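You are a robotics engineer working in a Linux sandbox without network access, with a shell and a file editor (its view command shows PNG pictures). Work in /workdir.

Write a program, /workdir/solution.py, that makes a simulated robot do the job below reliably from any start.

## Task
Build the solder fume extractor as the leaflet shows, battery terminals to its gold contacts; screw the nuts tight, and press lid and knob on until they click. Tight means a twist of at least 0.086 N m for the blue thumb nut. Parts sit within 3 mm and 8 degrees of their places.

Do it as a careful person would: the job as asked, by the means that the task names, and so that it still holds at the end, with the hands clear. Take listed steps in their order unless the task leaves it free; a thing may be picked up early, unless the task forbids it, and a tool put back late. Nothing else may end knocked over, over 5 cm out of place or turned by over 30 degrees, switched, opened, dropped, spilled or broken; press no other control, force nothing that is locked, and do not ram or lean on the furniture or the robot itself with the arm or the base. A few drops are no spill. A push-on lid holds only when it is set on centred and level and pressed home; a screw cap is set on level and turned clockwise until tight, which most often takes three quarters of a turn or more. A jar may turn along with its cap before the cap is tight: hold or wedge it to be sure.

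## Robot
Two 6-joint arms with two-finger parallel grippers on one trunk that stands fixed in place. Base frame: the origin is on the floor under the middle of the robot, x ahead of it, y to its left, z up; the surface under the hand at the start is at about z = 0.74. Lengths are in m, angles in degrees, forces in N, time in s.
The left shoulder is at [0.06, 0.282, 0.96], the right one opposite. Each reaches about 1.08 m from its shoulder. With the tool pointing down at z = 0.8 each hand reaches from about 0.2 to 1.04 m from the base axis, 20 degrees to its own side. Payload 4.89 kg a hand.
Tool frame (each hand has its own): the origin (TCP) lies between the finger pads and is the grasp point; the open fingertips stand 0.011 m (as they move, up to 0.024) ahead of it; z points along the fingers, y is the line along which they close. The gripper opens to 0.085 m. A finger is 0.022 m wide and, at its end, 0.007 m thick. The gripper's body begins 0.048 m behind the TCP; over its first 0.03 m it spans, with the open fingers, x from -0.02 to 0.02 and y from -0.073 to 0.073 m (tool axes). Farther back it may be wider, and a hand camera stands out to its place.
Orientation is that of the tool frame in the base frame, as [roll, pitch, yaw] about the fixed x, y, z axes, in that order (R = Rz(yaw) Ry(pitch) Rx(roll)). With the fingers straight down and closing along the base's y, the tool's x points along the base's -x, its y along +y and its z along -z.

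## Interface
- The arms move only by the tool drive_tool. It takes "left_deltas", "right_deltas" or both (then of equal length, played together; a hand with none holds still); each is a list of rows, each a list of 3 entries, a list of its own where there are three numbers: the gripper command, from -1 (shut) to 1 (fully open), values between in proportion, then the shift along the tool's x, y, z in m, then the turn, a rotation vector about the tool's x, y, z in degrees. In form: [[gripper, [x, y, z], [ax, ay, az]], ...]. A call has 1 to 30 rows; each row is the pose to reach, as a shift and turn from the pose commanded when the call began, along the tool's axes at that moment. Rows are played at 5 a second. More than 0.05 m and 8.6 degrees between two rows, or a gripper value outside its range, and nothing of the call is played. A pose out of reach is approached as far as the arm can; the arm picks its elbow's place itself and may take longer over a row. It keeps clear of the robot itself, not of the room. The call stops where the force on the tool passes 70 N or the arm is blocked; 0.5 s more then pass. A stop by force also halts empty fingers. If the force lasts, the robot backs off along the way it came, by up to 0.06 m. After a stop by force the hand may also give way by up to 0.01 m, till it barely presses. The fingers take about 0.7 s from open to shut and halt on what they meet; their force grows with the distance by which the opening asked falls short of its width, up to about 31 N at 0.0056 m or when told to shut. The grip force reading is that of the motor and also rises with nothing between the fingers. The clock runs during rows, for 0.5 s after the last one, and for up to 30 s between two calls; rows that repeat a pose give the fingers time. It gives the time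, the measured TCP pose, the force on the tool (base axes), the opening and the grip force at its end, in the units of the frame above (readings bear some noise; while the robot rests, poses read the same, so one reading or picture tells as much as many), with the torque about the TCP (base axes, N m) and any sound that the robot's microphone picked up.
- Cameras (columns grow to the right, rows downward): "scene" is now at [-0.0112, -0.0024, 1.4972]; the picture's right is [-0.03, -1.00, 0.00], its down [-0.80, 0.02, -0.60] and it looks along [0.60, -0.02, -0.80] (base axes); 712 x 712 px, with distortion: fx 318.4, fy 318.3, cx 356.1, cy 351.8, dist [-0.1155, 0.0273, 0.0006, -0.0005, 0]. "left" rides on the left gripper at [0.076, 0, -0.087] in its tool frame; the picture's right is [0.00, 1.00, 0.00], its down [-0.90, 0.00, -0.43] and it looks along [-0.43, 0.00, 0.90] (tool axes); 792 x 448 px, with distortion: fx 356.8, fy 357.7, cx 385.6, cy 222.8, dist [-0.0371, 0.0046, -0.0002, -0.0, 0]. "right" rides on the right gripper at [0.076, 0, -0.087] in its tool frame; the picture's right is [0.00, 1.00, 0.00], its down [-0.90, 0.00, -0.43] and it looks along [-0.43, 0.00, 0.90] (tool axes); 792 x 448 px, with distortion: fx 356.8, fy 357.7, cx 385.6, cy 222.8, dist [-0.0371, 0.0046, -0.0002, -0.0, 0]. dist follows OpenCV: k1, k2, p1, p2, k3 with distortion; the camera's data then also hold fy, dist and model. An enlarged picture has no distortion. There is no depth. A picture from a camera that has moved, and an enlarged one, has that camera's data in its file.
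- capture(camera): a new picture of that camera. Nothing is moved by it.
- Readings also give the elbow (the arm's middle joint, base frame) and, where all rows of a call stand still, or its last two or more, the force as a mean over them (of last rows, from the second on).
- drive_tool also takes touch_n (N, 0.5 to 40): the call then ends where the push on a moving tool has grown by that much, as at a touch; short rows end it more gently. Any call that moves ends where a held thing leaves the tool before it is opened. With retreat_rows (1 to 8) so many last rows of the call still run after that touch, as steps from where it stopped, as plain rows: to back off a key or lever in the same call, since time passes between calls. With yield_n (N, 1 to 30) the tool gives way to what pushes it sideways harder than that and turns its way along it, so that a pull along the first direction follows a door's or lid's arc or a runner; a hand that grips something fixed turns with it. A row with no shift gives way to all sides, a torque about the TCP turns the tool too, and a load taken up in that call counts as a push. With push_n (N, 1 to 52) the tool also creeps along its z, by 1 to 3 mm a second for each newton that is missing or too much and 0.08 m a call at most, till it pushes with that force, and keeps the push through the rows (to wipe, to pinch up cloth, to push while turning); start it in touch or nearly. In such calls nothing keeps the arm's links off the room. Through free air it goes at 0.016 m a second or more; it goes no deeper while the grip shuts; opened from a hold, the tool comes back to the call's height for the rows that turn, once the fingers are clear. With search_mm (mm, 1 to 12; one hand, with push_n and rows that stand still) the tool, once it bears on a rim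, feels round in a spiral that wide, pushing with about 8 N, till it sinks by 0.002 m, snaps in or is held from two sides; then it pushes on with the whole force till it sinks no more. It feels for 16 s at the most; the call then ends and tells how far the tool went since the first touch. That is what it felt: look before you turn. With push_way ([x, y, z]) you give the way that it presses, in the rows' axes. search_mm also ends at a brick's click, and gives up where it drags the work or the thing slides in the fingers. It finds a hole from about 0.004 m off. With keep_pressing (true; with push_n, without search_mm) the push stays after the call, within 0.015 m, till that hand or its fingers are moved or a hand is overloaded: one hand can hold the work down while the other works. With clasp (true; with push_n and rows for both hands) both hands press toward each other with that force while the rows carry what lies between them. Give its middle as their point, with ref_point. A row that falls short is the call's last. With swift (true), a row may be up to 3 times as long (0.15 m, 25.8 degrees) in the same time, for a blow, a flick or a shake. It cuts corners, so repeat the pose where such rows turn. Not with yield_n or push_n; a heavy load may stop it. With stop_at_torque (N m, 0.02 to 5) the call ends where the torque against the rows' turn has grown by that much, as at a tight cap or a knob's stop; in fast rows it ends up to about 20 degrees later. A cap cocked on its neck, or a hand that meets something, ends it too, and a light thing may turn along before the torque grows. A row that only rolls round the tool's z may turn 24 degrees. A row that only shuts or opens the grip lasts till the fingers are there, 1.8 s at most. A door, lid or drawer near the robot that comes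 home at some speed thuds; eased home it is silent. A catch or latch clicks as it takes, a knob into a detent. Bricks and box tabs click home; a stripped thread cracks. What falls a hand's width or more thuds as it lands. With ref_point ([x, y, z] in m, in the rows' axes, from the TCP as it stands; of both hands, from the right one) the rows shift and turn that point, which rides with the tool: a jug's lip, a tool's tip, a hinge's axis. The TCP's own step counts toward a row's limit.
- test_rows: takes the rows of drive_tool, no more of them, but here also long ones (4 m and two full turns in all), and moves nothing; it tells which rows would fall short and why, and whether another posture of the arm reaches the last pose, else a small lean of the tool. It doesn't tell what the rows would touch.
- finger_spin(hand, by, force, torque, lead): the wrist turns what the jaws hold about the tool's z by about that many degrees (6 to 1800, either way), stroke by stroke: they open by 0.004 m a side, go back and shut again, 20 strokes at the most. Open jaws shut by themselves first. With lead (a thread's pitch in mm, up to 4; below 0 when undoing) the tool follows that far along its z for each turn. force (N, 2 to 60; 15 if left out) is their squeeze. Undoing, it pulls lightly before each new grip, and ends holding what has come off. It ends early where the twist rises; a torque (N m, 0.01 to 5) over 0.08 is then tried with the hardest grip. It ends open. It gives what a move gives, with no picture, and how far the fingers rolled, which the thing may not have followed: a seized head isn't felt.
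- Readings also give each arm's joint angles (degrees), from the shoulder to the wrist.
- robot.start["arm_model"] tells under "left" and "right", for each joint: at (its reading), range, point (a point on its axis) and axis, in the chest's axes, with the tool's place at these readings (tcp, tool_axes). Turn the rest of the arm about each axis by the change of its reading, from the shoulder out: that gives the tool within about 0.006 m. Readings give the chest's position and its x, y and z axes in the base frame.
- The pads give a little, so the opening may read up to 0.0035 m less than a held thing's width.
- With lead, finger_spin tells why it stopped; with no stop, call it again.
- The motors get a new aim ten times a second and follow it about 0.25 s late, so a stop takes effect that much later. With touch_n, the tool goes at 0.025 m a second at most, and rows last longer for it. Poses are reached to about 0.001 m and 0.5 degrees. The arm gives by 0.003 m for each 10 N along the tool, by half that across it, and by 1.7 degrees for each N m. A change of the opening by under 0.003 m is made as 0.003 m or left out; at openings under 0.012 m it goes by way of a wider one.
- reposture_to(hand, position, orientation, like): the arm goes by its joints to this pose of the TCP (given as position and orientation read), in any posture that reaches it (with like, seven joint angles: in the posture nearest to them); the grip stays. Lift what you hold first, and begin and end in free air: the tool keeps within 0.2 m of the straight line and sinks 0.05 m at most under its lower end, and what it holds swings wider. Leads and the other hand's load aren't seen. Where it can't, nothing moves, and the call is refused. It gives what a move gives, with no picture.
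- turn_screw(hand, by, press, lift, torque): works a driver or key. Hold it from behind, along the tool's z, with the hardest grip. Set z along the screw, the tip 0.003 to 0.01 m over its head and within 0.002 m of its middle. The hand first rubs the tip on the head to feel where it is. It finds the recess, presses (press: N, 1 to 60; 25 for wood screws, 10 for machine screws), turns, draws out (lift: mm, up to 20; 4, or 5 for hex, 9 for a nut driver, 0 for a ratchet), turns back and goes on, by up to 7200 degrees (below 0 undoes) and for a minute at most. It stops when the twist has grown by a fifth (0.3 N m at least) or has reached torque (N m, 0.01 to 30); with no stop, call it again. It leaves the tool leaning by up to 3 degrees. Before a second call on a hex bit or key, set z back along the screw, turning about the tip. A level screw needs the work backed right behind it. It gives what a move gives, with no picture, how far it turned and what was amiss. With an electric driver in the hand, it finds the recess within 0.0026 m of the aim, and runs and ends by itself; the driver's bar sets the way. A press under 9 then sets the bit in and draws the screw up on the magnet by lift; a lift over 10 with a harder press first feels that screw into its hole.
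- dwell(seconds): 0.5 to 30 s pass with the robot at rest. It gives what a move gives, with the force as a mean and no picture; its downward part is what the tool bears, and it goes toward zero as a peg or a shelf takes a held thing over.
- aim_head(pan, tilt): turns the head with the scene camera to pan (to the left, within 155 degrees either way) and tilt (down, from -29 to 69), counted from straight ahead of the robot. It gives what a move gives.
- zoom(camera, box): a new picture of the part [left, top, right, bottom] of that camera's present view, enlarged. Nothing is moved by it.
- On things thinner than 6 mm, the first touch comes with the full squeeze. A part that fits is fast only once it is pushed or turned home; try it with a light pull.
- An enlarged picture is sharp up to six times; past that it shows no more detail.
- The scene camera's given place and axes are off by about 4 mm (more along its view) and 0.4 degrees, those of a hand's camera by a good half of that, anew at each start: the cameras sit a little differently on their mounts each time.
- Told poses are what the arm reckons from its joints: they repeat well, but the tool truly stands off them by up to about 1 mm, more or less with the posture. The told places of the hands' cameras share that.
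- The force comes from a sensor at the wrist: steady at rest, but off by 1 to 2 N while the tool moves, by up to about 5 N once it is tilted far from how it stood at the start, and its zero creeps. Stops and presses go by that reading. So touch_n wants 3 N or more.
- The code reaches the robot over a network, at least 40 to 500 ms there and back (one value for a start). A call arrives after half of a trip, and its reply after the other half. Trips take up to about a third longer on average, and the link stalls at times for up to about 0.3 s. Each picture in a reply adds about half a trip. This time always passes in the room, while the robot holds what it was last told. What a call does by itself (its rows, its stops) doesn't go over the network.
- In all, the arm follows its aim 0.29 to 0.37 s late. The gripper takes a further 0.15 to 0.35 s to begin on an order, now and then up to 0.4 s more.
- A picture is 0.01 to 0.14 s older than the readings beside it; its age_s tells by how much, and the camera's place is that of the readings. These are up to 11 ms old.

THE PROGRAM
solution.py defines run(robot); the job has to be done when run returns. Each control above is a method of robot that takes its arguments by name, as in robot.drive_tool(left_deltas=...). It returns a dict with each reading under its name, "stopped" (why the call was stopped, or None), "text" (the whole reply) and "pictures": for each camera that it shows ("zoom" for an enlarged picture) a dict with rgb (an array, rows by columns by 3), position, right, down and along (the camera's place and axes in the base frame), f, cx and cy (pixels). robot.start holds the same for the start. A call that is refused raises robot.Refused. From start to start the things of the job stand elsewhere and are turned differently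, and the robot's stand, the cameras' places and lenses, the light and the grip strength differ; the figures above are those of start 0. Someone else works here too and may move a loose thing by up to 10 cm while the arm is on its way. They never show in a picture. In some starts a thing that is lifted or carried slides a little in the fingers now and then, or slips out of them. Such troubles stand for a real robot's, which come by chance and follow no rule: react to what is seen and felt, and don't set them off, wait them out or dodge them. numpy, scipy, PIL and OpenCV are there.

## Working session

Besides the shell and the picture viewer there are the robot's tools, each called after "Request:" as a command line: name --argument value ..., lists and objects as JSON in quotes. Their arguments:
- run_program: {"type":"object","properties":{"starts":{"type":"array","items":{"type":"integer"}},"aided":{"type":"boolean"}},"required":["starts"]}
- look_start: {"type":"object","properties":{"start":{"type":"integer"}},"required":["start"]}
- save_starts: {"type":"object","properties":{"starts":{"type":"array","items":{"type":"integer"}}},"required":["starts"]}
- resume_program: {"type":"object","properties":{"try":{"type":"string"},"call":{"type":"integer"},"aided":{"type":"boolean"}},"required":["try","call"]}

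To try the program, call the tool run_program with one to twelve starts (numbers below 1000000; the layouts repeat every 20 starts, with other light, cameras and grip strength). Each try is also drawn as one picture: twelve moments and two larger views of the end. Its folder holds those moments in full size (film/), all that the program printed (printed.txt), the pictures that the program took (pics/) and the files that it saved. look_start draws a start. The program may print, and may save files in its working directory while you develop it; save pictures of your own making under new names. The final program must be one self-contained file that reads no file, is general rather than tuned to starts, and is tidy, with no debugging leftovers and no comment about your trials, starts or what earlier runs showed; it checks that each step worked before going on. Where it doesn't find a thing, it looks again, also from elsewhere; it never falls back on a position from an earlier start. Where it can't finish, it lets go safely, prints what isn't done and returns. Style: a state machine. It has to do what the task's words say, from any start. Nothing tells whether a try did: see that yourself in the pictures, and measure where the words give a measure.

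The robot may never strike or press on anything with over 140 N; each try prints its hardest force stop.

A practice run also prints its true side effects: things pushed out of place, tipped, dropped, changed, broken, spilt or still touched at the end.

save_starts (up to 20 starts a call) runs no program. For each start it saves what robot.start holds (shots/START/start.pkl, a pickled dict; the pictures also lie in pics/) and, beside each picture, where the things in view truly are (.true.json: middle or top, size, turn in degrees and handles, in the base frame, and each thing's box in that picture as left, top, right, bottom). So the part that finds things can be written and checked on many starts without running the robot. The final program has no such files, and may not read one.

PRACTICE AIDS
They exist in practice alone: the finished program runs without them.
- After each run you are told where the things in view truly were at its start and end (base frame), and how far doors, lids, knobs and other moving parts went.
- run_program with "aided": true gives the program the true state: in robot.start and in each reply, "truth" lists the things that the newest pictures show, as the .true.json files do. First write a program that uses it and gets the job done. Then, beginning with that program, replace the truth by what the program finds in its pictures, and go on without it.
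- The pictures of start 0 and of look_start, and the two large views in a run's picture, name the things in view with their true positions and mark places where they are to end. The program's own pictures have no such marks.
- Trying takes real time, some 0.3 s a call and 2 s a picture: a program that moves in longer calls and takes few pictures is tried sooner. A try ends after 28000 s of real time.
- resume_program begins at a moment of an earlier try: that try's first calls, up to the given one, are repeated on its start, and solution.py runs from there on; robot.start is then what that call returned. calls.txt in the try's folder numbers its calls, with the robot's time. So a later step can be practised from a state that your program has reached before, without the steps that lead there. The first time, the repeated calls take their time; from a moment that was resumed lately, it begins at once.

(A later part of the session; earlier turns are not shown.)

```bash
cd /workdir/dev; cat src/a_geom.py src/c_parts.py
```

```text
"""Builds the solder fume extractor, step by step as its leaflet shows.

Every part is known by a small model of its edges. The head camera finds the
parts, the hand cameras measure them before each grasp and again in the
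fingers, and the wrist's force sensor tells when they are seated.
"""
from collections import Counter
from dataclasses import dataclass
from itertools import product

import cv2
import numpy as np
from scipy.ndimage import map_coordinates
from scipy.optimize import least_squares
from scipy.spatial.transform import Rotation
from scipy.stats import siegelslopes

MM = 0.001
TABLE = 0.74
UP = np.array([0.0, 0.0, 1.0])


# ------------------------------------------------------------------ poses

def pose(position=(0, 0, 0), axes=None):
    out = np.eye(4)
    out[:3, 3] = position
    if axes is not None:
        out[:3, :3] = axes
    return out


def turn(vector):
    """The axes after a turn by a rotation vector in degrees."""
    return Rotation.from_rotvec(vector, degrees=True).as_matrix()


def turn_of(axes):
    return Rotation.from_matrix(axes).as_rotvec(degrees=True)


def level(position, yaw=0.0):
    return pose(position, turn([0, 0, yaw]))


def downward(position, yaw):
    """The tool pointing down; at yaw 0 its camera is on the robot's side."""
    return pose(position, turn([0, 0, yaw]) @ np.diag([-1.0, 1.0, -1.0]))


def shifted(frame, by):
    return pose(frame[:3, 3] + by, frame[:3, :3])


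def turned(frame, vector, pivot):
    """A pose turned by a rotation vector in base axes, about a point given in its own frame."""
    axes = turn(vector) @ frame[:3, :3]
    return pose(apply(frame, pivot) - axes @ pivot, axes)


def apply(frame, points):
    return np.asarray(points, float) @ frame[:3, :3].T + frame[:3, 3]


def inverse(frame):
    return pose(-frame[:3, :3].T @ frame[:3, 3], frame[:3, :3].T)


def yaw_of(frame):
    """The heading of a level part or of a tool that points down."""
    return np.degrees(np.arctan2(-frame[0, 1], frame[1, 1]))


def tilt_of(frame):
    return np.degrees(np.arccos(np.clip(frame[2, 2], -1, 1)))


def wrap(angle, period=360.0):
    return (angle + period / 2) % period - period / 2


def gap(a, b):
    """The level distance between two poses."""
    return float(np.linalg.norm(a[:2, 3] - b[:2, 3]))


def unit(vectors):
    return vectors / (np.linalg.norm(vectors, axis=-1, keepdims=True) + 1e-12)


def around(place, half_x, half_y, low, high):
    """The corners of a box, given in mm in a thing's frame."""
    corners = [[x, y, z] for x in (-half_x, half_x) for y in (-half_y, half_y) for z in (low, high)]
    return apply(place, MM * np.array(corners))


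# ----------------------------------------------------------------- shapes

def outline(half_x, half_y, radius, spacing):
    """Points round a rectangle with rounded corners, and their outward normals."""
    def shares(count):
        return (np.arange(count) + 0.5) / max(count, 1)

    points, normals = [], []
    for quarter in range(4):
        a, b = (half_x, half_y) if quarter % 2 == 0 else (half_y, half_x)
        side = a + 1j * (b - radius) * (2 * shares(int(2 * (b - radius) / spacing + 0.73)) - 1)
        bends = max(2, int(1.57 * radius / spacing + 0.73)) if radius > 0.7 else 0
        bend = np.exp(0.5j * np.pi * shares(bends))
        points += [1j ** quarter * side, 1j ** quarter * (a - radius + 1j * (b - radius) + radius * bend)]
        normals += [1j ** quarter * np.ones(len(side)), 1j ** quarter * bend]
    return [np.column_stack([z.real, z.imag]) for z in map(np.concatenate, (points, normals))]


class Shape:
    """A thing's edges and solid cores. Sizes are given in mm and kept in m."""

    def __init__(self, spacing=2.0):
        self.spacing = spacing
        self.rims = np.zeros((0, 14))
        self.posts = []
        self.cores = []
        self.patches = []

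    def body(self, half_x, half_y, radius, profile, at=(0, 0), foot=True, bevels=False):
        """A profile of (inset, height) pairs, from the foot up, swept round an outline."""
        steps = unit(np.diff(np.array(profile, float), axis=0))
        faces = np.vstack([[-1, 0], steps, [1, 0]])
        for k, (inset, height) in enumerate(profile):
            if k == 0 and not foot:
                continue
            before, after = faces[k], faces[k + 1]
            hollow = before[0] * after[1] - before[1] * after[0] > 0.01
            crease = bevels or before @ after < 0.5
            self._rim(half_x - inset, half_y - inset, max(radius - inset, 0), height, at,
                      before, after, crease, hollow)
        for (inset, low), (next_inset, high) in zip(profile, profile[1:]):
            if high - low > 2.5:
                inset = (inset + next_inset) / 2
                self.posts.append(MM * np.array(
                    [*at, half_x - inset, half_y - inset, max(radius - inset, 0), low, high]))
        return self

    def round(self, radius, profile, **options):
        return self.body(radius, radius, radius, profile, **options)

    def mark(self, half_x, half_y, radius, height, at=(0, 0)):
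        """The border of a hole or label in a level face; at height 0, in the underside."""
        face = [1 if height > 0 else -1, 0]
        self._rim(half_x, half_y, radius, height, at, face, face, True, False)
        return self

    def disc(self, radius, height, at=(0, 0)):
        return self.mark(radius, radius, radius, height, at)

    def line(self, start, end, height):
        """A straight border in a level face."""
        start, end = np.array(start, float), np.array(end, float)
        count = int(np.linalg.norm(end - start) / self.spacing + 0.73)
        rest = [height * MM, *unit(end - start), 0, *UP, *UP, True, False]
        rim = [[*(start + (end - start) * (k + 0.5) / count) * MM, *rest] for k in range(count)]
        self.rims = np.vstack([self.rims, rim])
        return self

    def core(self, half_x, half_y, radius, low, high, at=(0, 0)):
        """A solid that hides what lies behind it."""
        self.cores.append(MM * np.array([*at, half_x, half_y, radius, low, high]))
        return self

    def patch(self, colour, half_x, half_y, height, at=(0, 0)):
        """A level area with a colour of its own."""
        spots = [[at[0] + i * half_x, at[1] + j * half_y, height] for i in (-1, 0, 1) for j in (-1, 0, 1)]
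        self.patches.append((colour, MM * np.array(spots)))
        return self

    def cover(self, other, at, with_edges):
        """Takes in a thing that sits on this one."""
        x, y, z = np.multiply(at, MM)
        self.cores += [core + [x, y, 0, 0, 0, z, z] for core in other.cores]
        if with_edges:
            self.posts += [post + [x, y, 0, 0, 0, z, z] for post in other.posts]
            self.rims = np.vstack([self.rims, other.rims + [x, y, z, *[0] * 11]])

    def middle(self):
        x, y, *_, low, high = self.cores[0]
        return np.array([x, y, (low + high) / 2])

    def extent(self):
        """How far it reaches out from its own upright axis."""
        return np.linalg.norm(self.rims[:, :2], axis=1).max()

    def skin(self):
        """Points all over the first core."""
        x, y, half_x, half_y, radius, low, high = self.cores[0] / MM
        spacing = (half_x + half_y) / 5
        rings = [(outline(half_x, half_y, radius, spacing)[0], low + share * (high - low))
                 for share in (0.25, 0.75)]
        rings += [(share * outline(half_x, half_y, radius, spacing / share)[0], height)
                  for share in (0.45, 0.85) for height in (low, high)]
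        return MM * np.vstack([np.column_stack([ring + (x, y), np.full(len(ring), z)]) for ring, z in rings])

    def inset(self, points, core=0):
        """How far each point, in the shape's frame, lies within the side walls of a core."""
        x, y, half_x, half_y, radius, *_ = self.cores[core]
        over = np.abs(points[:, :2] - [x, y]) - [half_x - radius, half_y - radius]
        return radius - np.linalg.norm(np.maximum(over, 0), axis=1) - np.minimum(over.max(1), 0)

    def distance(self, points):
        """How far each point, in the shape's frame, lies outside the cores."""
        return np.min([np.max([-self.inset(points, k), low - points[:, 2], points[:, 2] - high], axis=0)
                       for k, (*_, low, high) in enumerate(self.cores)], axis=0)

    def _rim(self, half_x, half_y, radius, height, at, before, after, crease, hollow):
        points, normals = outline(half_x, half_y, radius, self.spacing)
        ones = np.ones((len(points), 1))
        rim = [(points + at) * MM, height * MM * ones, normals[:, ::-1] * [-1, 1], 0 * ones,
               normals * before[1], before[0] * ones, normals * after[1], after[0] * ones,
               crease * ones, hollow * ones]
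        self.rims = np.vstack([self.rims, np.hstack(rim)])

    def edges(self, eye):
        """Points and tangents of the edges that face an eye, all in the shape's frame."""
        sight = unit(eye - self.rims[:, :3])
        facing = np.array([(self.rims[:, k:k + 3] * sight).sum(1) for k in (6, 9)])
        first, second = facing > 0.02
        crease, hollow = self.rims[:, 12] > 0, self.rims[:, 13] > 0
        shown = (first & second & crease) | ((first != second) & ~hollow)
        shown &= facing.max(0) > 0.15
        points, tangents = [self.rims[shown, :3]], [self.rims[shown, 3:6]]
        for x, y, half_x, half_y, radius, low, high in self.posts:
            count = int((high - low) / (self.spacing * MM) + 0.73)
            heights = low + (high - low) * (np.arange(count) + 0.5) / count
            corners = np.array([[x + i * (half_x - radius), y + j * (half_y - radius)]
                                for i in (-1, 1) for j in (-1, 1)])
            away = corners - eye[:2]
            distance = np.linalg.norm(away, axis=1)
            if distance.min() < radius + MM:
                continue
            ahead = np.arctan2(y - eye[1], x - eye[0])
            for side in (-1, 1):
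                bearing = np.arctan2(away[:, 1], away[:, 0]) + side * np.arcsin(radius / distance)
                k = np.argmax(side * wrap(bearing - ahead, 2 * np.pi))
                spot = corners[k] + side * radius * np.array([-np.sin(bearing[k]), np.cos(bearing[k])])
                points.append(np.column_stack([np.tile(spot, (count, 1)), heights]))
                tangents.append(np.tile(UP, (count, 1)))
        return np.vstack(points), np.vstack(tangents)

    def hides(self, points, eye, margin):
        """Which of the points lie behind a core, grown by the margin, as seen from the eye."""
        hidden = np.zeros(len(points), bool)
        starts, rays = points.T, (eye - points).T + 1e-9
        for x, y, half_x, half_y, radius, low, high in self.cores:
            near = (np.array([[x - half_x], [y - half_y], [low]]) - margin - starts) / rays
            far = (np.array([[x + half_x], [y + half_y], [high]]) + margin - starts) / rays
            enter, leave = np.minimum(near, far).max(0).clip(0, 1), np.maximum(near, far).min(0).clip(0, 1)
            met = np.flatnonzero(leave > enter)
            share = enter[met] + (leave - enter)[met] * np.linspace(0, 1, 9)[:, None]
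            over_x = np.abs(starts[0, met] + share * rays[0, met] - x) - half_x + radius
            over_y = np.abs(starts[1, met] + share * rays[1, met] - y) - half_y + radius
            hidden[met] |= np.hypot(over_x.clip(0), over_y.clip(0)).min(0) <= max(radius + margin, 0)
        return hidden
# ---------------------------------------------------------------- the kit

# The base's frame lies on the table under its middle, with x toward the knob
# and y toward the gold contacts. A part's frame lies under its middle. All in mm.
DECK, STUD_TOP = 22.0, 94.0
STACK_X, BAY_X, SHAFT_X = -42.0, 30.0, 70.0
CORNERS = [(-25, -25), (25, 25), (-25, 25), (25, -25)]


def base_shape():
    shape = Shape(2.0)
    shape.body(87.85, 45.8, 9.75, [(0, 0), (0, 20.4), (0.2, 21.2), (0.8, 21.8), (1.6, DECK)], foot=False)
    shape.posts.clear()
    shape.core(87.85, 45.8, 9.75, 0, 20.4)
    for k, half in enumerate((9, 15.5, 18, 19, 18, 15.5, 9)):
        for y in (6 * k - 19.24, 6 * k - 16.76):
            shape.line((STACK_X - half, y), (STACK_X + half, y), DECK)
    shape.body(15.75, 26.85, 0, [(0, DECK), (0, 29.8)], at=(BAY_X, 0), foot=False)
    shape.spacing = 0.8
    for x, y in CORNERS:
        at = (STACK_X + x, y)
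        shape.round(2.05, [(0, 85), (0, 92.7), (1.09, STUD_TOP)], at=at, foot=False)
        shape.disc(0.96, STUD_TOP, at).core(2.05, 2.05, 2.05, DECK, 92.7, at)
    at = (SHAFT_X, 0)
    shape.round(2.88, [(0, 28), (0, 34.8), (0.88, 35.8)], at=at, foot=False)
    shape.disc(2.0, 35.8, at).core(2.88, 2.88, 2.88, DECK, 34.8, at)
    hexagon = [(SHAFT_X + 6.05 * np.sin(a), 6.05 * np.cos(a)) for a in np.arange(7) * np.pi / 3]
    for start, end in zip(hexagon, hexagon[1:]):
        shape.line(start, end, 24.05)
    return shape


def frame_shape(height, opening):
    """The square frame with four holes that duct, fan and guard share."""
    shape = Shape(0.8)
    for at in CORNERS:
        shape.disc(2.57, height, at).disc(2.57, 0, at)
    shape.spacing = 1.5
    shape.body(29.87, 29.87, 5.2, [(0, 0.2), (0, height - 0.25), (0.25, height)])
    return shape.core(29.87, 29.87, 5.2, 0, height - 0.25).disc(opening, 0)


def duct_shape():
    return frame_shape(32, 25.57).disc(25.57, 32)


def fan_shape():
    shape = frame_shape(25, 28.23).disc(28.23, 25).disc(10.47, 24.4).disc(12.4, 0)
    for side in (-1.38, 1.38):
        for a, b in ((13, 25), (-25, -13)):
            shape.line((a, side), (b, side), 25).line((side, a), (side, b), 25)
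    return shape.patch("yellow", 5, 5, 25).patch("black", 5, 5, 0)


def guard_shape():
    shape = frame_shape(2.9, 19.87).round(21.97, [(0, 2.9), (0, 13)], foot=False).core(22, 22, 22, 2.9, 13)
    for radius in (19.87, 16.03, 14.07, 10.45, 8.49):
        shape.disc(radius, 13)
    return shape


def drum_shape(radius, profile, spacing, **options):
    shape = Shape(spacing).round(radius, profile, **options)
    radius -= profile[1][0] / 2
    return shape.core(radius, radius, radius, profile[0][1], profile[1][1])


def carbon_shape():
    return drum_shape(23, [(0, 0), (0, 16)], 1.5).disc(21.55, 16).disc(20.3, 13.9)


def dust_shape():
    return drum_shape(23.05, [(0, 2.9), (0, 14.1), (0.9, 15)], 1.5).round(20.2, [(0, 0), (0, 2.9)])


def nut_shape():
    shape = drum_shape(8.85, [(0, 8.3), (0, 19.2), (1.0, 20.4)], 0.8, bevels=True).disc(2.31, 20.4)
    return shape.round(4.5, [(0, 0), (0, 8.3)]).disc(2.2, 0).patch("brass", 2.6, 2.6, 1.5)


def knob_shape():
    return drum_shape(10, [(0, 0), (0.52, 15.4), (1.57, 17.3)], 0.8).disc(8.43, 17.3).disc(4.05, 0)


def box_shape(half_x, half_y, radius, height, bevel, at=(0, 0)):
    shape = Shape(1.3).body(half_x, half_y, radius, [(0, 0), (0, height - bevel), (bevel, height)], at=at)
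    return shape.core(half_x, half_y, radius, 0, height - bevel, at)


def battery_shape():
    shape = box_shape(12.92, 22.53, 1, 17.3, 1.0, (0, -1.5))
    shape.mark(11.05, 4.82, 0, 17.3, (0, 12.75)).patch("pale", 7, 2, 17.3, (0, 12.75))
    return shape.patch("green", 7, 2, 0, (0, 12.75)).patch("green", 7, 2, 0, (0, -15.75))


def lid_shape():
    return box_shape(18.19, 29.36, 0, 21, 0.25).mark(16.2, 27.4, 0, 0)


def tray_shape():
    """The rim of a tray, which a finger may meet beside a fallen part."""
    shape = Shape(3).body(105, 100, 12, [(1.5, 0), (0, 11)]).core(103, 98, 12, 0, 1)
    for side in (-1, 1):
        shape.core(2, 93, 0, 0, 12, (103 * side, 0)).core(98, 2, 0, 0, 12, (0, 98 * side))
    return shape


def leaflet_shape():
    """The room that the leaflet takes up behind its front foot, in steps."""
    shape = Shape()
    for k in range(6):
        shape.core(96 - 16 * k, 210, 0, 44 * k, 44 * k + 44, (96, 0))
    return shape


@dataclass(eq=False)
class Part:
    name: str
    shape: Shape
    colour: str
    height: float       # mm
    width: float        # mm between the fingers, along the part's y
    symmetry: float     # degrees after which it looks the same; 0 if it is round
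    tips: float = 0     # mm from its underside up to the fingertips that hold it
    entry: float = 0    # mm: the height at which it meets its guide on the base
    lanes: float = 90   # degrees between the hand's headings that fit on the base

    def corners(self, place, margin):
        """The corners of a box round it, with a margin in mm."""
        half = self.shape.cores[0][2:4] / MM + margin
        return around(place, *half, -margin / 2, self.height + margin / 2)


@dataclass(eq=False)
class Step:
    part: Part
    seat: tuple         # mm, in the base's frame
    fixing: str = "lay"
    proud: float = 0    # mm by which it rests above its seat until it is screwed or pressed home


CARBON = Part("carbon filter", carbon_shape(), "black", 16, 46, 0, tips=6, entry=26)
DUST = Part("dust filter", dust_shape(), "white", 15, 46, 0, tips=5, entry=38)
DUCT = Part("fan duct", duct_shape(), "orange", 32, 60, 90, tips=14, entry=STUD_TOP)
FAN = Part("fan", fan_shape(), "black", 25, 60, 90, tips=9, entry=STUD_TOP)
GUARD = Part("finger guard", guard_shape(), "orange", 13, 44, 90, tips=4.5, entry=STUD_TOP)
NUT = Part("thumb nut", nut_shape(), "blue", 20.4, 17.7, 0, tips=12, entry=STUD_TOP)
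BATTERY = Part("battery", battery_shape(), "green", 17.3, 48, 360, tips=9.5, entry=30, lanes=360)
LID = Part("battery lid", lid_shape(), "orange", 21, 58.6, 180, tips=9.5, entry=30, lanes=180)
KNOB = Part("speed knob", knob_shape(), "grey", 17.3, 19.2, 0, tips=6, entry=35.8, lanes=180)
TRAY = tray_shape()
STEPS = [
    Step(CARBON, (STACK_X, 0, DECK)),
    Step(DUST, (STACK_X, 0, 35)),
    Step(DUCT, (STACK_X, 0, DECK)),
    Step(FAN, (STACK_X, 0, 54)),
    Step(GUARD, (STACK_X, 0, 79.3)),
    *[Step(NUT, (STACK_X + x, y, 82.2), "screw", proud=3.6) for x, y in CORNERS],
    Step(BATTERY, (BAY_X, 0, DECK)),
    Step(LID, (BAY_X, 0, DECK), "press", proud=2),
    Step(KNOB, (SHAFT_X, 0, 26), "press", proud=9),
]
PRESS = (14, 21, 28, 38)    # N: the pushes that are tried for a click
PITCH = 0.7                 # mm
NUT_TORQUE = 0.13           # N m: safely above the 0.086 that counts as tight
LEAST_TURN = 1080           # degrees: a nut that stops sooner has jammed
```

```bash
cd /workdir/dev; cat src/b_view.py; cat build.py bx.py src/x_slip.py
```

```text
# ----------------------------------------------------------------- vision

# Ranges of hue (degrees), saturation, and brightness relative to the picture's median.
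COLOURS = {
    "black": ((0, 360), (0, 0.5), (0, 0.66)),
    "grey": ((0, 360), (0, 0.33), (0.55, 1.7)),
    "white": ((0, 360), (0, 0.28), (1.22, 99)),
    "pale": ((0, 360), (0, 0.28), (0.7, 99)),
    "brass": ((32, 55), (0.45, 1), (0.4, 99)),
    "orange": ((12, 38), (0.5, 1), (0, 99)),
    "yellow": ((36, 70), (0.3, 1), (0.9, 99)),
    "green": ((110, 170), (0.22, 1), (0, 99)),
    "blue": ((205, 232), (0.52, 1), (0, 99)),
}


class View:
    """An enlarged picture, the camera's pose, and the things that may be in the way."""

    def __init__(self, picture, mount_error=None, blockers=()):
        axes = np.column_stack([picture["right"], picture["down"], picture["along"]])
        self.told = pose(picture["position"], Rotation.from_matrix(axes).as_matrix())
        self.camera = self.told if mount_error is None else self.told @ mount_error
        self.focal = float(picture["f"])
        self.centre = np.array([picture["cx"], picture["cy"]], float)
        self.rgb = np.asarray(picture["rgb"])[..., :3]
        self.size = np.array(self.rgb.shape[1::-1])
        self.tones = cv2.GaussianBlur(self.rgb.astype(np.float32), (0, 0), 1.0) + 25
        self.blockers = list(blockers)
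        self._fields, self._paints = {}, {}

    def project(self, points):
        local = apply(inverse(self.camera), points)
        return self.focal * local[..., :2] / np.maximum(local[..., 2:], 0.01) + self.centre

    def scale(self, point):
        """Pixels per metre at a point."""
        return self.focal / max(apply(inverse(self.camera), point)[2], 0.01)

    def deeper(self, place, rise):
        """A pose moved along the line of sight till it is so many mm higher."""
        sight = place[:3, 3] - self.camera[:3, 3]
        return shifted(place, sight / sight[2] * rise * MM)

    def inside(self, pixels, border=0):
        return ((pixels >= border) & (pixels <= self.size - 1 - border)).all(-1)

    def pick(self, image, pixels):
        spot = np.clip(np.rint(pixels), 0, self.size - 1).astype(np.int32)
        return image[spot[..., 1], spot[..., 0]]

    def blocked(self, points):
        hidden = np.zeros(len(points), bool)
        for shape, place in self.blockers:
            back = inverse(place)
            hidden |= shape.hides(apply(back, points), apply(back, self.camera[:3, 3]), 0.8 * MM)
        return hidden

    def edges(self, shape, place):
        """The points of a shape's edges that show here, and their tangents."""
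        eye = apply(inverse(place), self.camera[:3, 3])
        local, tangents = shape.edges(eye)
        points = apply(place, local)
        shown = self.inside(self.project(points), 3) & ~shape.hides(local, eye, -0.4 * MM)
        shown &= ~self.blocked(points)
        return points[shown], tangents[shown] @ place[:3, :3].T

    def normals(self, points, tangents):
        along = unit(self.project(points + MM * tangents) - self.project(points))
        return along[..., ::-1] * [-1, 1]

    def field(self, blur):
        """Edge strength and direction (as a doubled angle), spread over so many pixels."""
        blur = round(max(blur, 0.5) * 2) / 2
        if blur not in self._fields:
            across = cv2.Sobel(np.log(self.tones), cv2.CV_32F, 1, 0) / 8
            down = cv2.Sobel(np.log(self.tones), cv2.CV_32F, 0, 1) / 8
            power = (across ** 2 + down ** 2).sum(2) + 0.03 ** 2
            doubled = np.dstack([(across ** 2 - down ** 2).sum(2), 2 * (across * down).sum(2)])
            spread = cv2.GaussianBlur(doubled / power[..., None], (0, 0), blur)
            self._fields[blur] = spread * np.hypot(1.0, blur / 1.8)
        return self._fields[blur]

    def paint(self, colour):
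        """Where the picture has this colour, as ones among zeros."""
        if colour not in self._paints:
            hue, saturation, value = cv2.split(cv2.cvtColor((self.tones - 25) / 255, cv2.COLOR_RGB2HSV))
            mask = np.ones(hue.shape, np.float32)
            for channel, (low, high) in zip((hue, saturation, value / np.median(value)), COLOURS[colour]):
                mask *= (channel >= low) & (channel <= high)
            self._paints[colour] = mask
        return self._paints[colour]

    def offsets(self, pixels, normals, reach):
        """How far along each normal the best edge lies, in pixels, and how strong it is."""
        steps = np.arange(-np.ceil(reach) - 2, np.ceil(reach) + 2.1, 0.5)
        beside = normals[:, ::-1] * [-1, 1]
        spots = (pixels[:, None, None] + steps[:, None, None] * normals[:, None, None]
                 + np.array([-2.0, 0.0, 2.0])[:, None] * beside[:, None, None])
        profile = np.stack([map_coordinates(self.tones[..., c], [spots[..., 1], spots[..., 0]],
                                            order=1, mode="nearest").mean(2) for c in range(3)], -1)
        profile /= profile.mean(1, keepdims=True)
        slope = np.linalg.norm(profile[:, 3:] - profile[:, :-3], axis=2) / 1.5
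        places = (steps[3:] + steps[:-3]) / 2
        peak = (slope[:, 1:-1] >= slope[:, :-2]) & (slope[:, 1:-1] >= slope[:, 2:])
        merit = peak * np.sqrt(slope[:, 1:-1]) * np.exp(-(places[1:-1] / reach) ** 2)
        rows, best = np.arange(len(pixels)), merit.argmax(1) + 1
        left, top, right = slope[rows, best - 1], slope[rows, best], slope[rows, best + 1]
        fine = np.clip(0.5 * (left - right) / np.minimum(left - 2 * top + right, -1e-9), -1, 1)
        return places[best] + 0.5 * fine, top * (merit.max(1) > 0)


def edge_equations(view, shape, place, reach):
    """Linear equations that draw a shape's edges on to those of a picture.

    Gives the derivatives by the shape's pose, the misses in metres, their
    weights, and the share of the edges that already fit.
    """
    points, tangents = view.edges(shape, place)
    if len(points) < 8:
        return np.zeros((0, 6)), np.zeros(0), np.zeros(0), 0.0
    normals = view.normals(points, tangents)
    scale = view.scale(points.mean(0))
    reach = max(reach * scale, 2.0)
    misses, strength = view.offsets(view.project(points), normals, reach)
    local = apply(inverse(view.camera), points)
    slope = np.column_stack([normals, -(normals * local[:, :2]).sum(1) / local[:, 2]])
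    slope = (slope * view.focal / local[:, 2:] / scale) @ view.camera[:3, :3].T
    rows = np.hstack([slope, np.cross(points - place[:3, 3], slope)])
    weights = strength ** 2 / (strength ** 2 + 0.03 ** 2) / (1 + (misses / (0.4 * reach)) ** 2) ** 2
    fitting = (strength > 0.012) & (np.abs(misses) < max(0.35 * MM * scale, 1.2))
    return rows, misses / scale, weights, float(fitting.mean())


def nudged(frame, step):
    """A pose after a small shift and turn (radians) in base axes."""
    return pose(frame[:3, 3] + step[:3], turn(np.degrees(step[3:])) @ frame[:3, :3])


def refine(views, shape, place, freedom, reach=1.5 * MM):
    """Fits a pose to the edges in the views; gives it and the share of edges that fit.

    freedom holds how far the pose may well be off: x, y, z in mm and turns in degrees.
    """
    spread = np.array([*np.multiply(freedom[:3], MM), *np.radians(freedom[3:])]) + 1e-9
    moved, share = np.zeros(6), 0.0
    for fraction in (1, 1, 0.7, 0.5, 0.35, 0.35, 0.3):
        normal, target, shares = np.diag(spread ** -2.0), -moved / spread ** 2, []
        for view in views:
            rows, misses, weights, fitting = edge_equations(
                view, shape, place, max(reach * fraction, 0.45 * MM))
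            weights = weights * 60 / max(len(weights), 60) / (0.15 * MM) ** 2
            normal += rows.T @ (rows * weights[:, None])
            target += rows.T @ (misses * weights)
            shares.append(fitting)
        step = np.linalg.solve(normal, target)
        place, moved, share = nudged(place, step), moved + step, float(np.mean(shares))
    return place, share


def edge_scores(view, points, tangents, shifts, tolerance):
    """How well the edge points lie on edges of the picture after each of the shifts."""
    field = view.field(tolerance * view.scale(points.mean(0) + shifts.mean(0)))
    normals = view.normals(points + shifts.mean(0), tangents)
    doubled = np.column_stack([normals[:, 0] ** 2 - normals[:, 1] ** 2, 2 * normals.prod(1)])
    scores = []
    for block in np.array_split(shifts, len(shifts) // 2000 + 1):
        pixels = view.project(block[:, None] + points)
        scores.append(((view.pick(field, pixels) * doubled).sum(2) * view.inside(pixels)).mean(1))
    return np.concatenate(scores)


def grid(step, *reaches):
    """Shifts along x, y and z, a step apart, out to the reaches."""
    axes = [np.arange(-int(r / step), int(r / step) + 1) * step for r in reaches]
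    return np.stack(np.meshgrid(*axes, indexing="ij"), -1).reshape(-1, 3)


def ranked(views, shape, place, shifts, turns, tolerance, count, apart):
    """The few best of a pose's shifted and turned copies, as (score, pose).

    Turns are rotation vectors. Copies that look less than `apart` (m) from a better one are left out.
    """
    scores = np.zeros((len(turns), len(shifts)))
    for (k, vector), view in product(enumerate(turns), views):
        points, tangents = view.edges(shape, turned(place, vector, shape.middle()))
        few = slice(None, None, len(points) // 150 + 1)
        scores[k] += edge_scores(view, points[few], tangents[few], shifts, tolerance) if len(points) > 7 else -1
    spots = views[0].project(place[:3, 3] + shifts) / views[0].scale(place[:3, 3])
    best = []
    while not best or (len(best) < count and scores.max() > 0):
        k, j = np.unravel_index(scores.argmax(), scores.shape)
        best.append((scores[k, j], shifted(turned(place, turns[k], shape.middle()), shifts[j])))
        alike = np.abs(wrap(np.linalg.norm(turns - turns[k], axis=1))) < 25
        scores[np.ix_(alike, np.linalg.norm(spots - spots[j], axis=1) < apart)] = -1.0
    return best


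def best_of(fits, guess=None):
    """The best of some fits. With a guess, those that are higher, lower or tilted count for less."""
    def merit(fit):
        if guess is None:
            return fit[1]
        off = inverse(guess) @ fit[0]
        return fit[1] - min(0.015 * abs(off[2, 3]) / MM, 0.08) - 0.006 * tilt_of(off)

    return max(fits, key=merit)


def locate(view, shape, guess, reach, swing, freedom):
    """Finds a thing within a reach (m) and a swing (degrees) of a guess; gives pose and fit."""
    step = max(reach / 14, 0.5 * MM, 0.8 / view.scale(guess[:3, 3]))
    turns = grid(np.degrees(1.5 * step / shape.extent()), 0, 0, swing)
    starts = ranked([view], shape, guess, grid(step, reach, reach, 0), turns, step, 3, 1.6 * step)
    return best_of(refine([view], shape, start, freedom, max(1.5 * step, 1.2 * MM)) for _, start in starts)


def likeness(view, shape, colour, place):
    """From 0 to 1: how far a thing at this pose is in sight, has its colours, and ends there."""
    eye = apply(inverse(place), view.camera[:3, 3])

    def in_sight(local, slant=0.0):
        for side in {-slant, slant}:
            local = local[~shape.hides(local, eye + UP * side * np.linalg.norm(eye), -0.4 * MM)]
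        points = apply(place, local)
        return points, view.inside(view.project(points)) & ~view.blocked(points)

    def painted(local, paint, slant=0.0):
        points, seen = in_sight(local, slant)
        return view.pick(view.paint(paint), view.project(points[seen])).mean() if seen.sum() > 4 else None

    points, seen = in_sight(shape.edges(eye)[0])
    fill = painted(shape.skin(), colour)
    if fill is None or seen.sum() < 8:
        return 0.0
    hull = cv2.convexHull(view.project(points[seen]).astype(np.float32))[:, 0]
    halo = np.linspace(hull, np.roll(hull, 1, axis=0), 5, endpoint=False).reshape(-1, 2)
    halo += unit(halo - hull.mean(0)) * 4 * MM * view.scale(place[:3, 3])
    spill = view.pick(view.paint(colour), halo).mean() - {"grey": 1.0, "black": 0.6}.get(colour, 0.05)
    patches = [painted(local, paint, 0.25) for paint, local in shape.patches]
    return float(min(1, seen.mean() / 0.8) * min(1, fill / 0.42) * np.clip(1 - 1.5 * spill, 0, 1)
                 * min([1.0] + [0.4 + share for share in patches if share is not None]))


def search(view, part, centres, cell, count):
    """The likeliest poses of a part in square cells of the table, as (merit, pose), best first."""
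    shape, hits = part.shape, []
    step = max(2.2 * MM, shape.extent() / 18)
    turns = grid(np.degrees(2 * step / shape.extent()), 0, 0, part.symmetry / 2)
    radius, height = 0.9 * shape.cores[0][2:4].min(), 0.8 * shape.cores[0][6]
    ring = np.array([[radius * np.cos(a), radius * np.sin(a), height] for a in np.arange(12) * np.pi / 6])
    for centre in centres:
        spots = centre + grid(step, cell / 2, cell / 2, 0)
        spots = spots[view.inside(view.project(spots), 10) & ~view.blocked(spots + UP * height)]
        spots = spots[view.pick(view.paint(part.colour), view.project(spots[:, None] + ring)).mean(1) > 0.4]
        if len(spots):
            middle = spots.mean(0)
            for score, place in ranked([view], shape, pose(middle), spots - middle, turns, step, 5, 14 * MM):
                hits.append((score * likeness(view, shape, part.colour, place), place))
    finds = []
    swing = 4 if part.symmetry else 0
    for _, start in sorted(hits, key=lambda hit: -hit[0])[:count + 4]:
        place, share = locate(view, shape, start, 1.2 * step, swing, (3, 3, 1, 0, 0, swing))
        finds.append((share * likeness(view, shape, part.colour, place), place))
    return sorted(finds, key=lambda find: -find[0])


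def attitudes(tilt, symmetry):
    """Rotation vectors, 15 degrees apart, for the ways in which a part can lie at this tilt."""
    count = int(23.9 * np.sin(np.radians(tilt))) + 1
    angles = [(360 * k / count, tilt, spin) for k in range(count)
              for spin in range(0, min(symmetry, 180) or 1, 15)]
    return Rotation.from_euler("ZYZ", angles, degrees=True).as_rotvec(degrees=True)


def flips(shape, place):
    """A pose, and the three in which the shape is turned half round about an axis of its own."""
    return [turned(place, place[:3, :3] @ vector, shape.middle()) for vector in 180 * np.eye(4, 3, -1)]


def contrast(view, shape, place, inset=-1.0):
    """How sharply the picture shows those edges that lie further than the inset within the side walls.

    Gives their share of all edges, and a score that is 0 on a plain ground and about 1 on clear edges.
    """
    points, tangents = view.edges(shape, place)
    within = shape.inset(apply(inverse(place), points)) > inset
    if not within.any():
        return 0.0, 0.0
    return within.mean(), edge_scores(view, points[within], tangents[within], np.zeros((1, 3)), 0)[0]


def search_fallen(views, part, spots, step, tilts, hunch=UP):
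    """The likeliest pose of a part that lies any way up about one of the spots, and its merit.

    Where the pictures leave it open, its top is taken to face the way of the hunch.
    """
    shape, size = part.shape, part.shape.cores[0][2:4].min()
    for view in views:
        near = view.project(spots[:, None] + grid(0.45 * size, size, size, 0))
        spots = spots[(view.pick(view.paint(part.colour), near).mean(1) > 0.25)
                      & view.inside(view.project(spots), 10) & ~view.blocked(spots)]
    if not len(spots):
        return None, 0.0

    def looks(place):
        skin = apply(place, shape.skin())
        sunk = np.any([thing.distance(apply(inverse(at), skin)) < -2 * MM for thing, at in views[0].blockers], 0)
        return max(0, 1 - 3 * sunk.mean()) * np.mean([likeness(view, shape, part.colour, place) for view in views])

    hits, finds, middle = [], [], spots.mean(0)
    for tilt in tilts:
        for _, start in ranked(views, shape, pose(middle - shape.middle()), spots - middle,
                               attitudes(tilt, part.symmetry), step, 3, 2 * step):
            place, share = refine(views, shape, start, (3, 3, 3, 8, 8, 8), 1.5 * step)
            hits.append((share * max(map(looks, flips(shape, place))), place))
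    for _, hit in sorted(hits, key=lambda hit: -hit[0])[:4]:
        for start in flips(shape, hit):
            place, share = refine(views, shape, start, (3, 3, 3, 5, 5, 5))
            marks = [contrast(view, shape, place, 1.2 * MM) for view in views]
            telltale = np.mean([2 * portion * (score - 0.25) for portion, score in marks])
            finds.append(((share + telltale + 0.02 * hunch @ place[:3, 2]) * looks(place), share, place))
    _, share, place = max(finds, key=lambda find: find[0])
    return place, min(share, np.mean([contrast(view, shape, place)[1] for view in views])) * looks(place)


def find_leaflet(views):
    """The pose of the standing leaflet's front foot, from its broad white margins; or None."""
    spots = grid(2.5 * MM, 0.2, 0.6, 0) + [0.82, -0.05, TABLE]
    white = np.zeros(len(spots), bool)
    for view in views:
        pixels = view.project(spots)
        white |= view.inside(pixels) & (view.pick(view.paint("white"), pixels) > 0)
    spots = spots.reshape(len(np.unique(spots[:, 0])), -1, 3)
    paper = cv2.morphologyEx(white.reshape(spots.shape[:2]).astype(np.uint8), cv2.MORPH_OPEN, np.ones((1, 25)))
    foot = np.array([spots[column.argmax(), k] for k, column in enumerate(paper.T) if column.any()])
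    if len(foot) < 60:
        return None
    foot = foot[np.abs(foot[:, 0] - np.median(foot[:, 0])) < 0.03]
    slope, offset = siegelslopes(foot[:, 0], foot[:, 1])
    middle = (foot[:, 1].min() + foot[:, 1].max()) / 2
    return level([offset + slope * middle, middle, TABLE], -np.degrees(np.arctan(slope)))


def calibrate(sightings):
    """How a camera sits on its mount, from where it saw one resting thing from several sides.

    A sighting is a view and the thing's pose as fitted freely in that view alone.
    Gives the camera's pose relative to the told one, and the largest miss left, in m.
    """
    marks = MM * np.array([[x, y, z] for x in (-70, -15, 70) for y in (-35, 35) for z in (22, 60)])
    pixels = [view.project(apply(place, marks)) for view, place in sightings]
    first = sightings[0][1]

    def mount(guess):
        return pose(guess[:3] * MM, turn(guess[3:6]))

    def misses(guess):
        place = level([*(first[:2, 3] + guess[6:8] * MM), TABLE], yaw_of(first) + guess[8])
        out = []
        for (view, _), seen in zip(sightings, pixels):
            local = apply(inverse(view.told @ mount(guess)) @ place, marks)
            out.append((local[:, :2] - (seen - view.centre) / view.focal * local[:, 2:]).ravel() / MM)
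        return np.concatenate(out + [0.2 * guess[:6] / [3, 3, 3, 0.3, 0.3, 0.3]])

    best = least_squares(misses, np.zeros(9), loss="soft_l1", f_scale=0.2)
    return mount(best.x), float(np.abs(best.fun[:-6]).max()) * MM


import sys,pickle
src=''.join(open(f'/workdir/dev/src/{f}.py').read() for f in ('a_geom','b_view','c_parts','d_hand','e_job'))
if 'final' not in sys.argv:
    spy=open('/workdir/dev/src/z_spy.py').read()
    if len(sys.argv)>2:
        S=pickle.load(open(f'/workdir/runs/{sys.argv[1]}/snaps.pkl','rb'))
        spy=spy.replace('RESUME=None','RESUME=%r'%S[int(sys.argv[2])])
    src+=spy
    for extra in sys.argv[3:]: src+=open(extra).read()
open('/workdir/solution.py','w').write(src)
compile(src,'s','exec')
import sys
src=''.join(open(f'/workdir/dev/src/{f}.py').read() for f in ['a_geom','b_view','c_parts','d_hand','e_job','z_spy']+sys.argv[1:])
open('/workdir/solution.py','w').write(src); compile(src,'s','exec')

# ==== dev: let parts fall on their way, to practise the recovery ====
import random
PLAN=[]; LIMIT=6000
_carry=Job.carry; DONE=set(); RND=[]
def carry(job):
    if not RND: RND.append(random.Random(int(abs(SPY.start['left_position'][0])*1e6)+int(abs(SPY.start['right_position'][1])*1e7)))
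    rnd=RND[0]; n=job.part.name
    if not PLAN:
        PLAN.extend(rnd.sample([p.name for p in (CARBON,DUST,DUCT,FAN,GUARD,NUT,BATTERY,LID,KNOB)],3)); log('PLAN',PLAN)
        job.todo=[s for s in job.todo if s not in STEPS[6:9]]
    if n in DONE or n not in PLAN: return _carry(job)
    DONE.add(n)
    h=job.hand; job.twist=job.placement(h,job.held)[1]
    goal=job.over_seat(135); low=job.over_seat(job.part.entry+8)
    path=[]; start=h.pose
    for g in [h.above(p) for p in (h.pose,goal) if p[2,3]<TRAVEL_HEIGHT-MM]+[goal]:
        path+=h.line(start,g,0.03); start=g
    path+=[goal]*1+h.line(goal,low,0.02)+[low]*2
    k=rnd.randrange(1,len(path)-2)
    if k>20: h.play(path[:k-10]); path=path[k-10:]; k=10
    steps=[inverse(h.pose)@g for g in path[:k+3]]
    shut=h.grip; h.set_opening((job.part.width+10)*MM)
    rows=[[shut if i<k else h.grip,s[:3,3].tolist(),turn_of(s[:3,:3]).tolist()] for i,s in enumerate(steps)]
    h.read(SPY.drive_tool(**{h.side+'_deltas':rows}))
    h.move(h.above(h.pose))
    h.grip=shut; h.play([h.pose]*3)
    log('DROP',job.part.name,'call',SPY.n,np.round((path[k]@job.held)[:3,3]*1000))
    raise Trouble('let fall for practice')
Job.carry=carry
```

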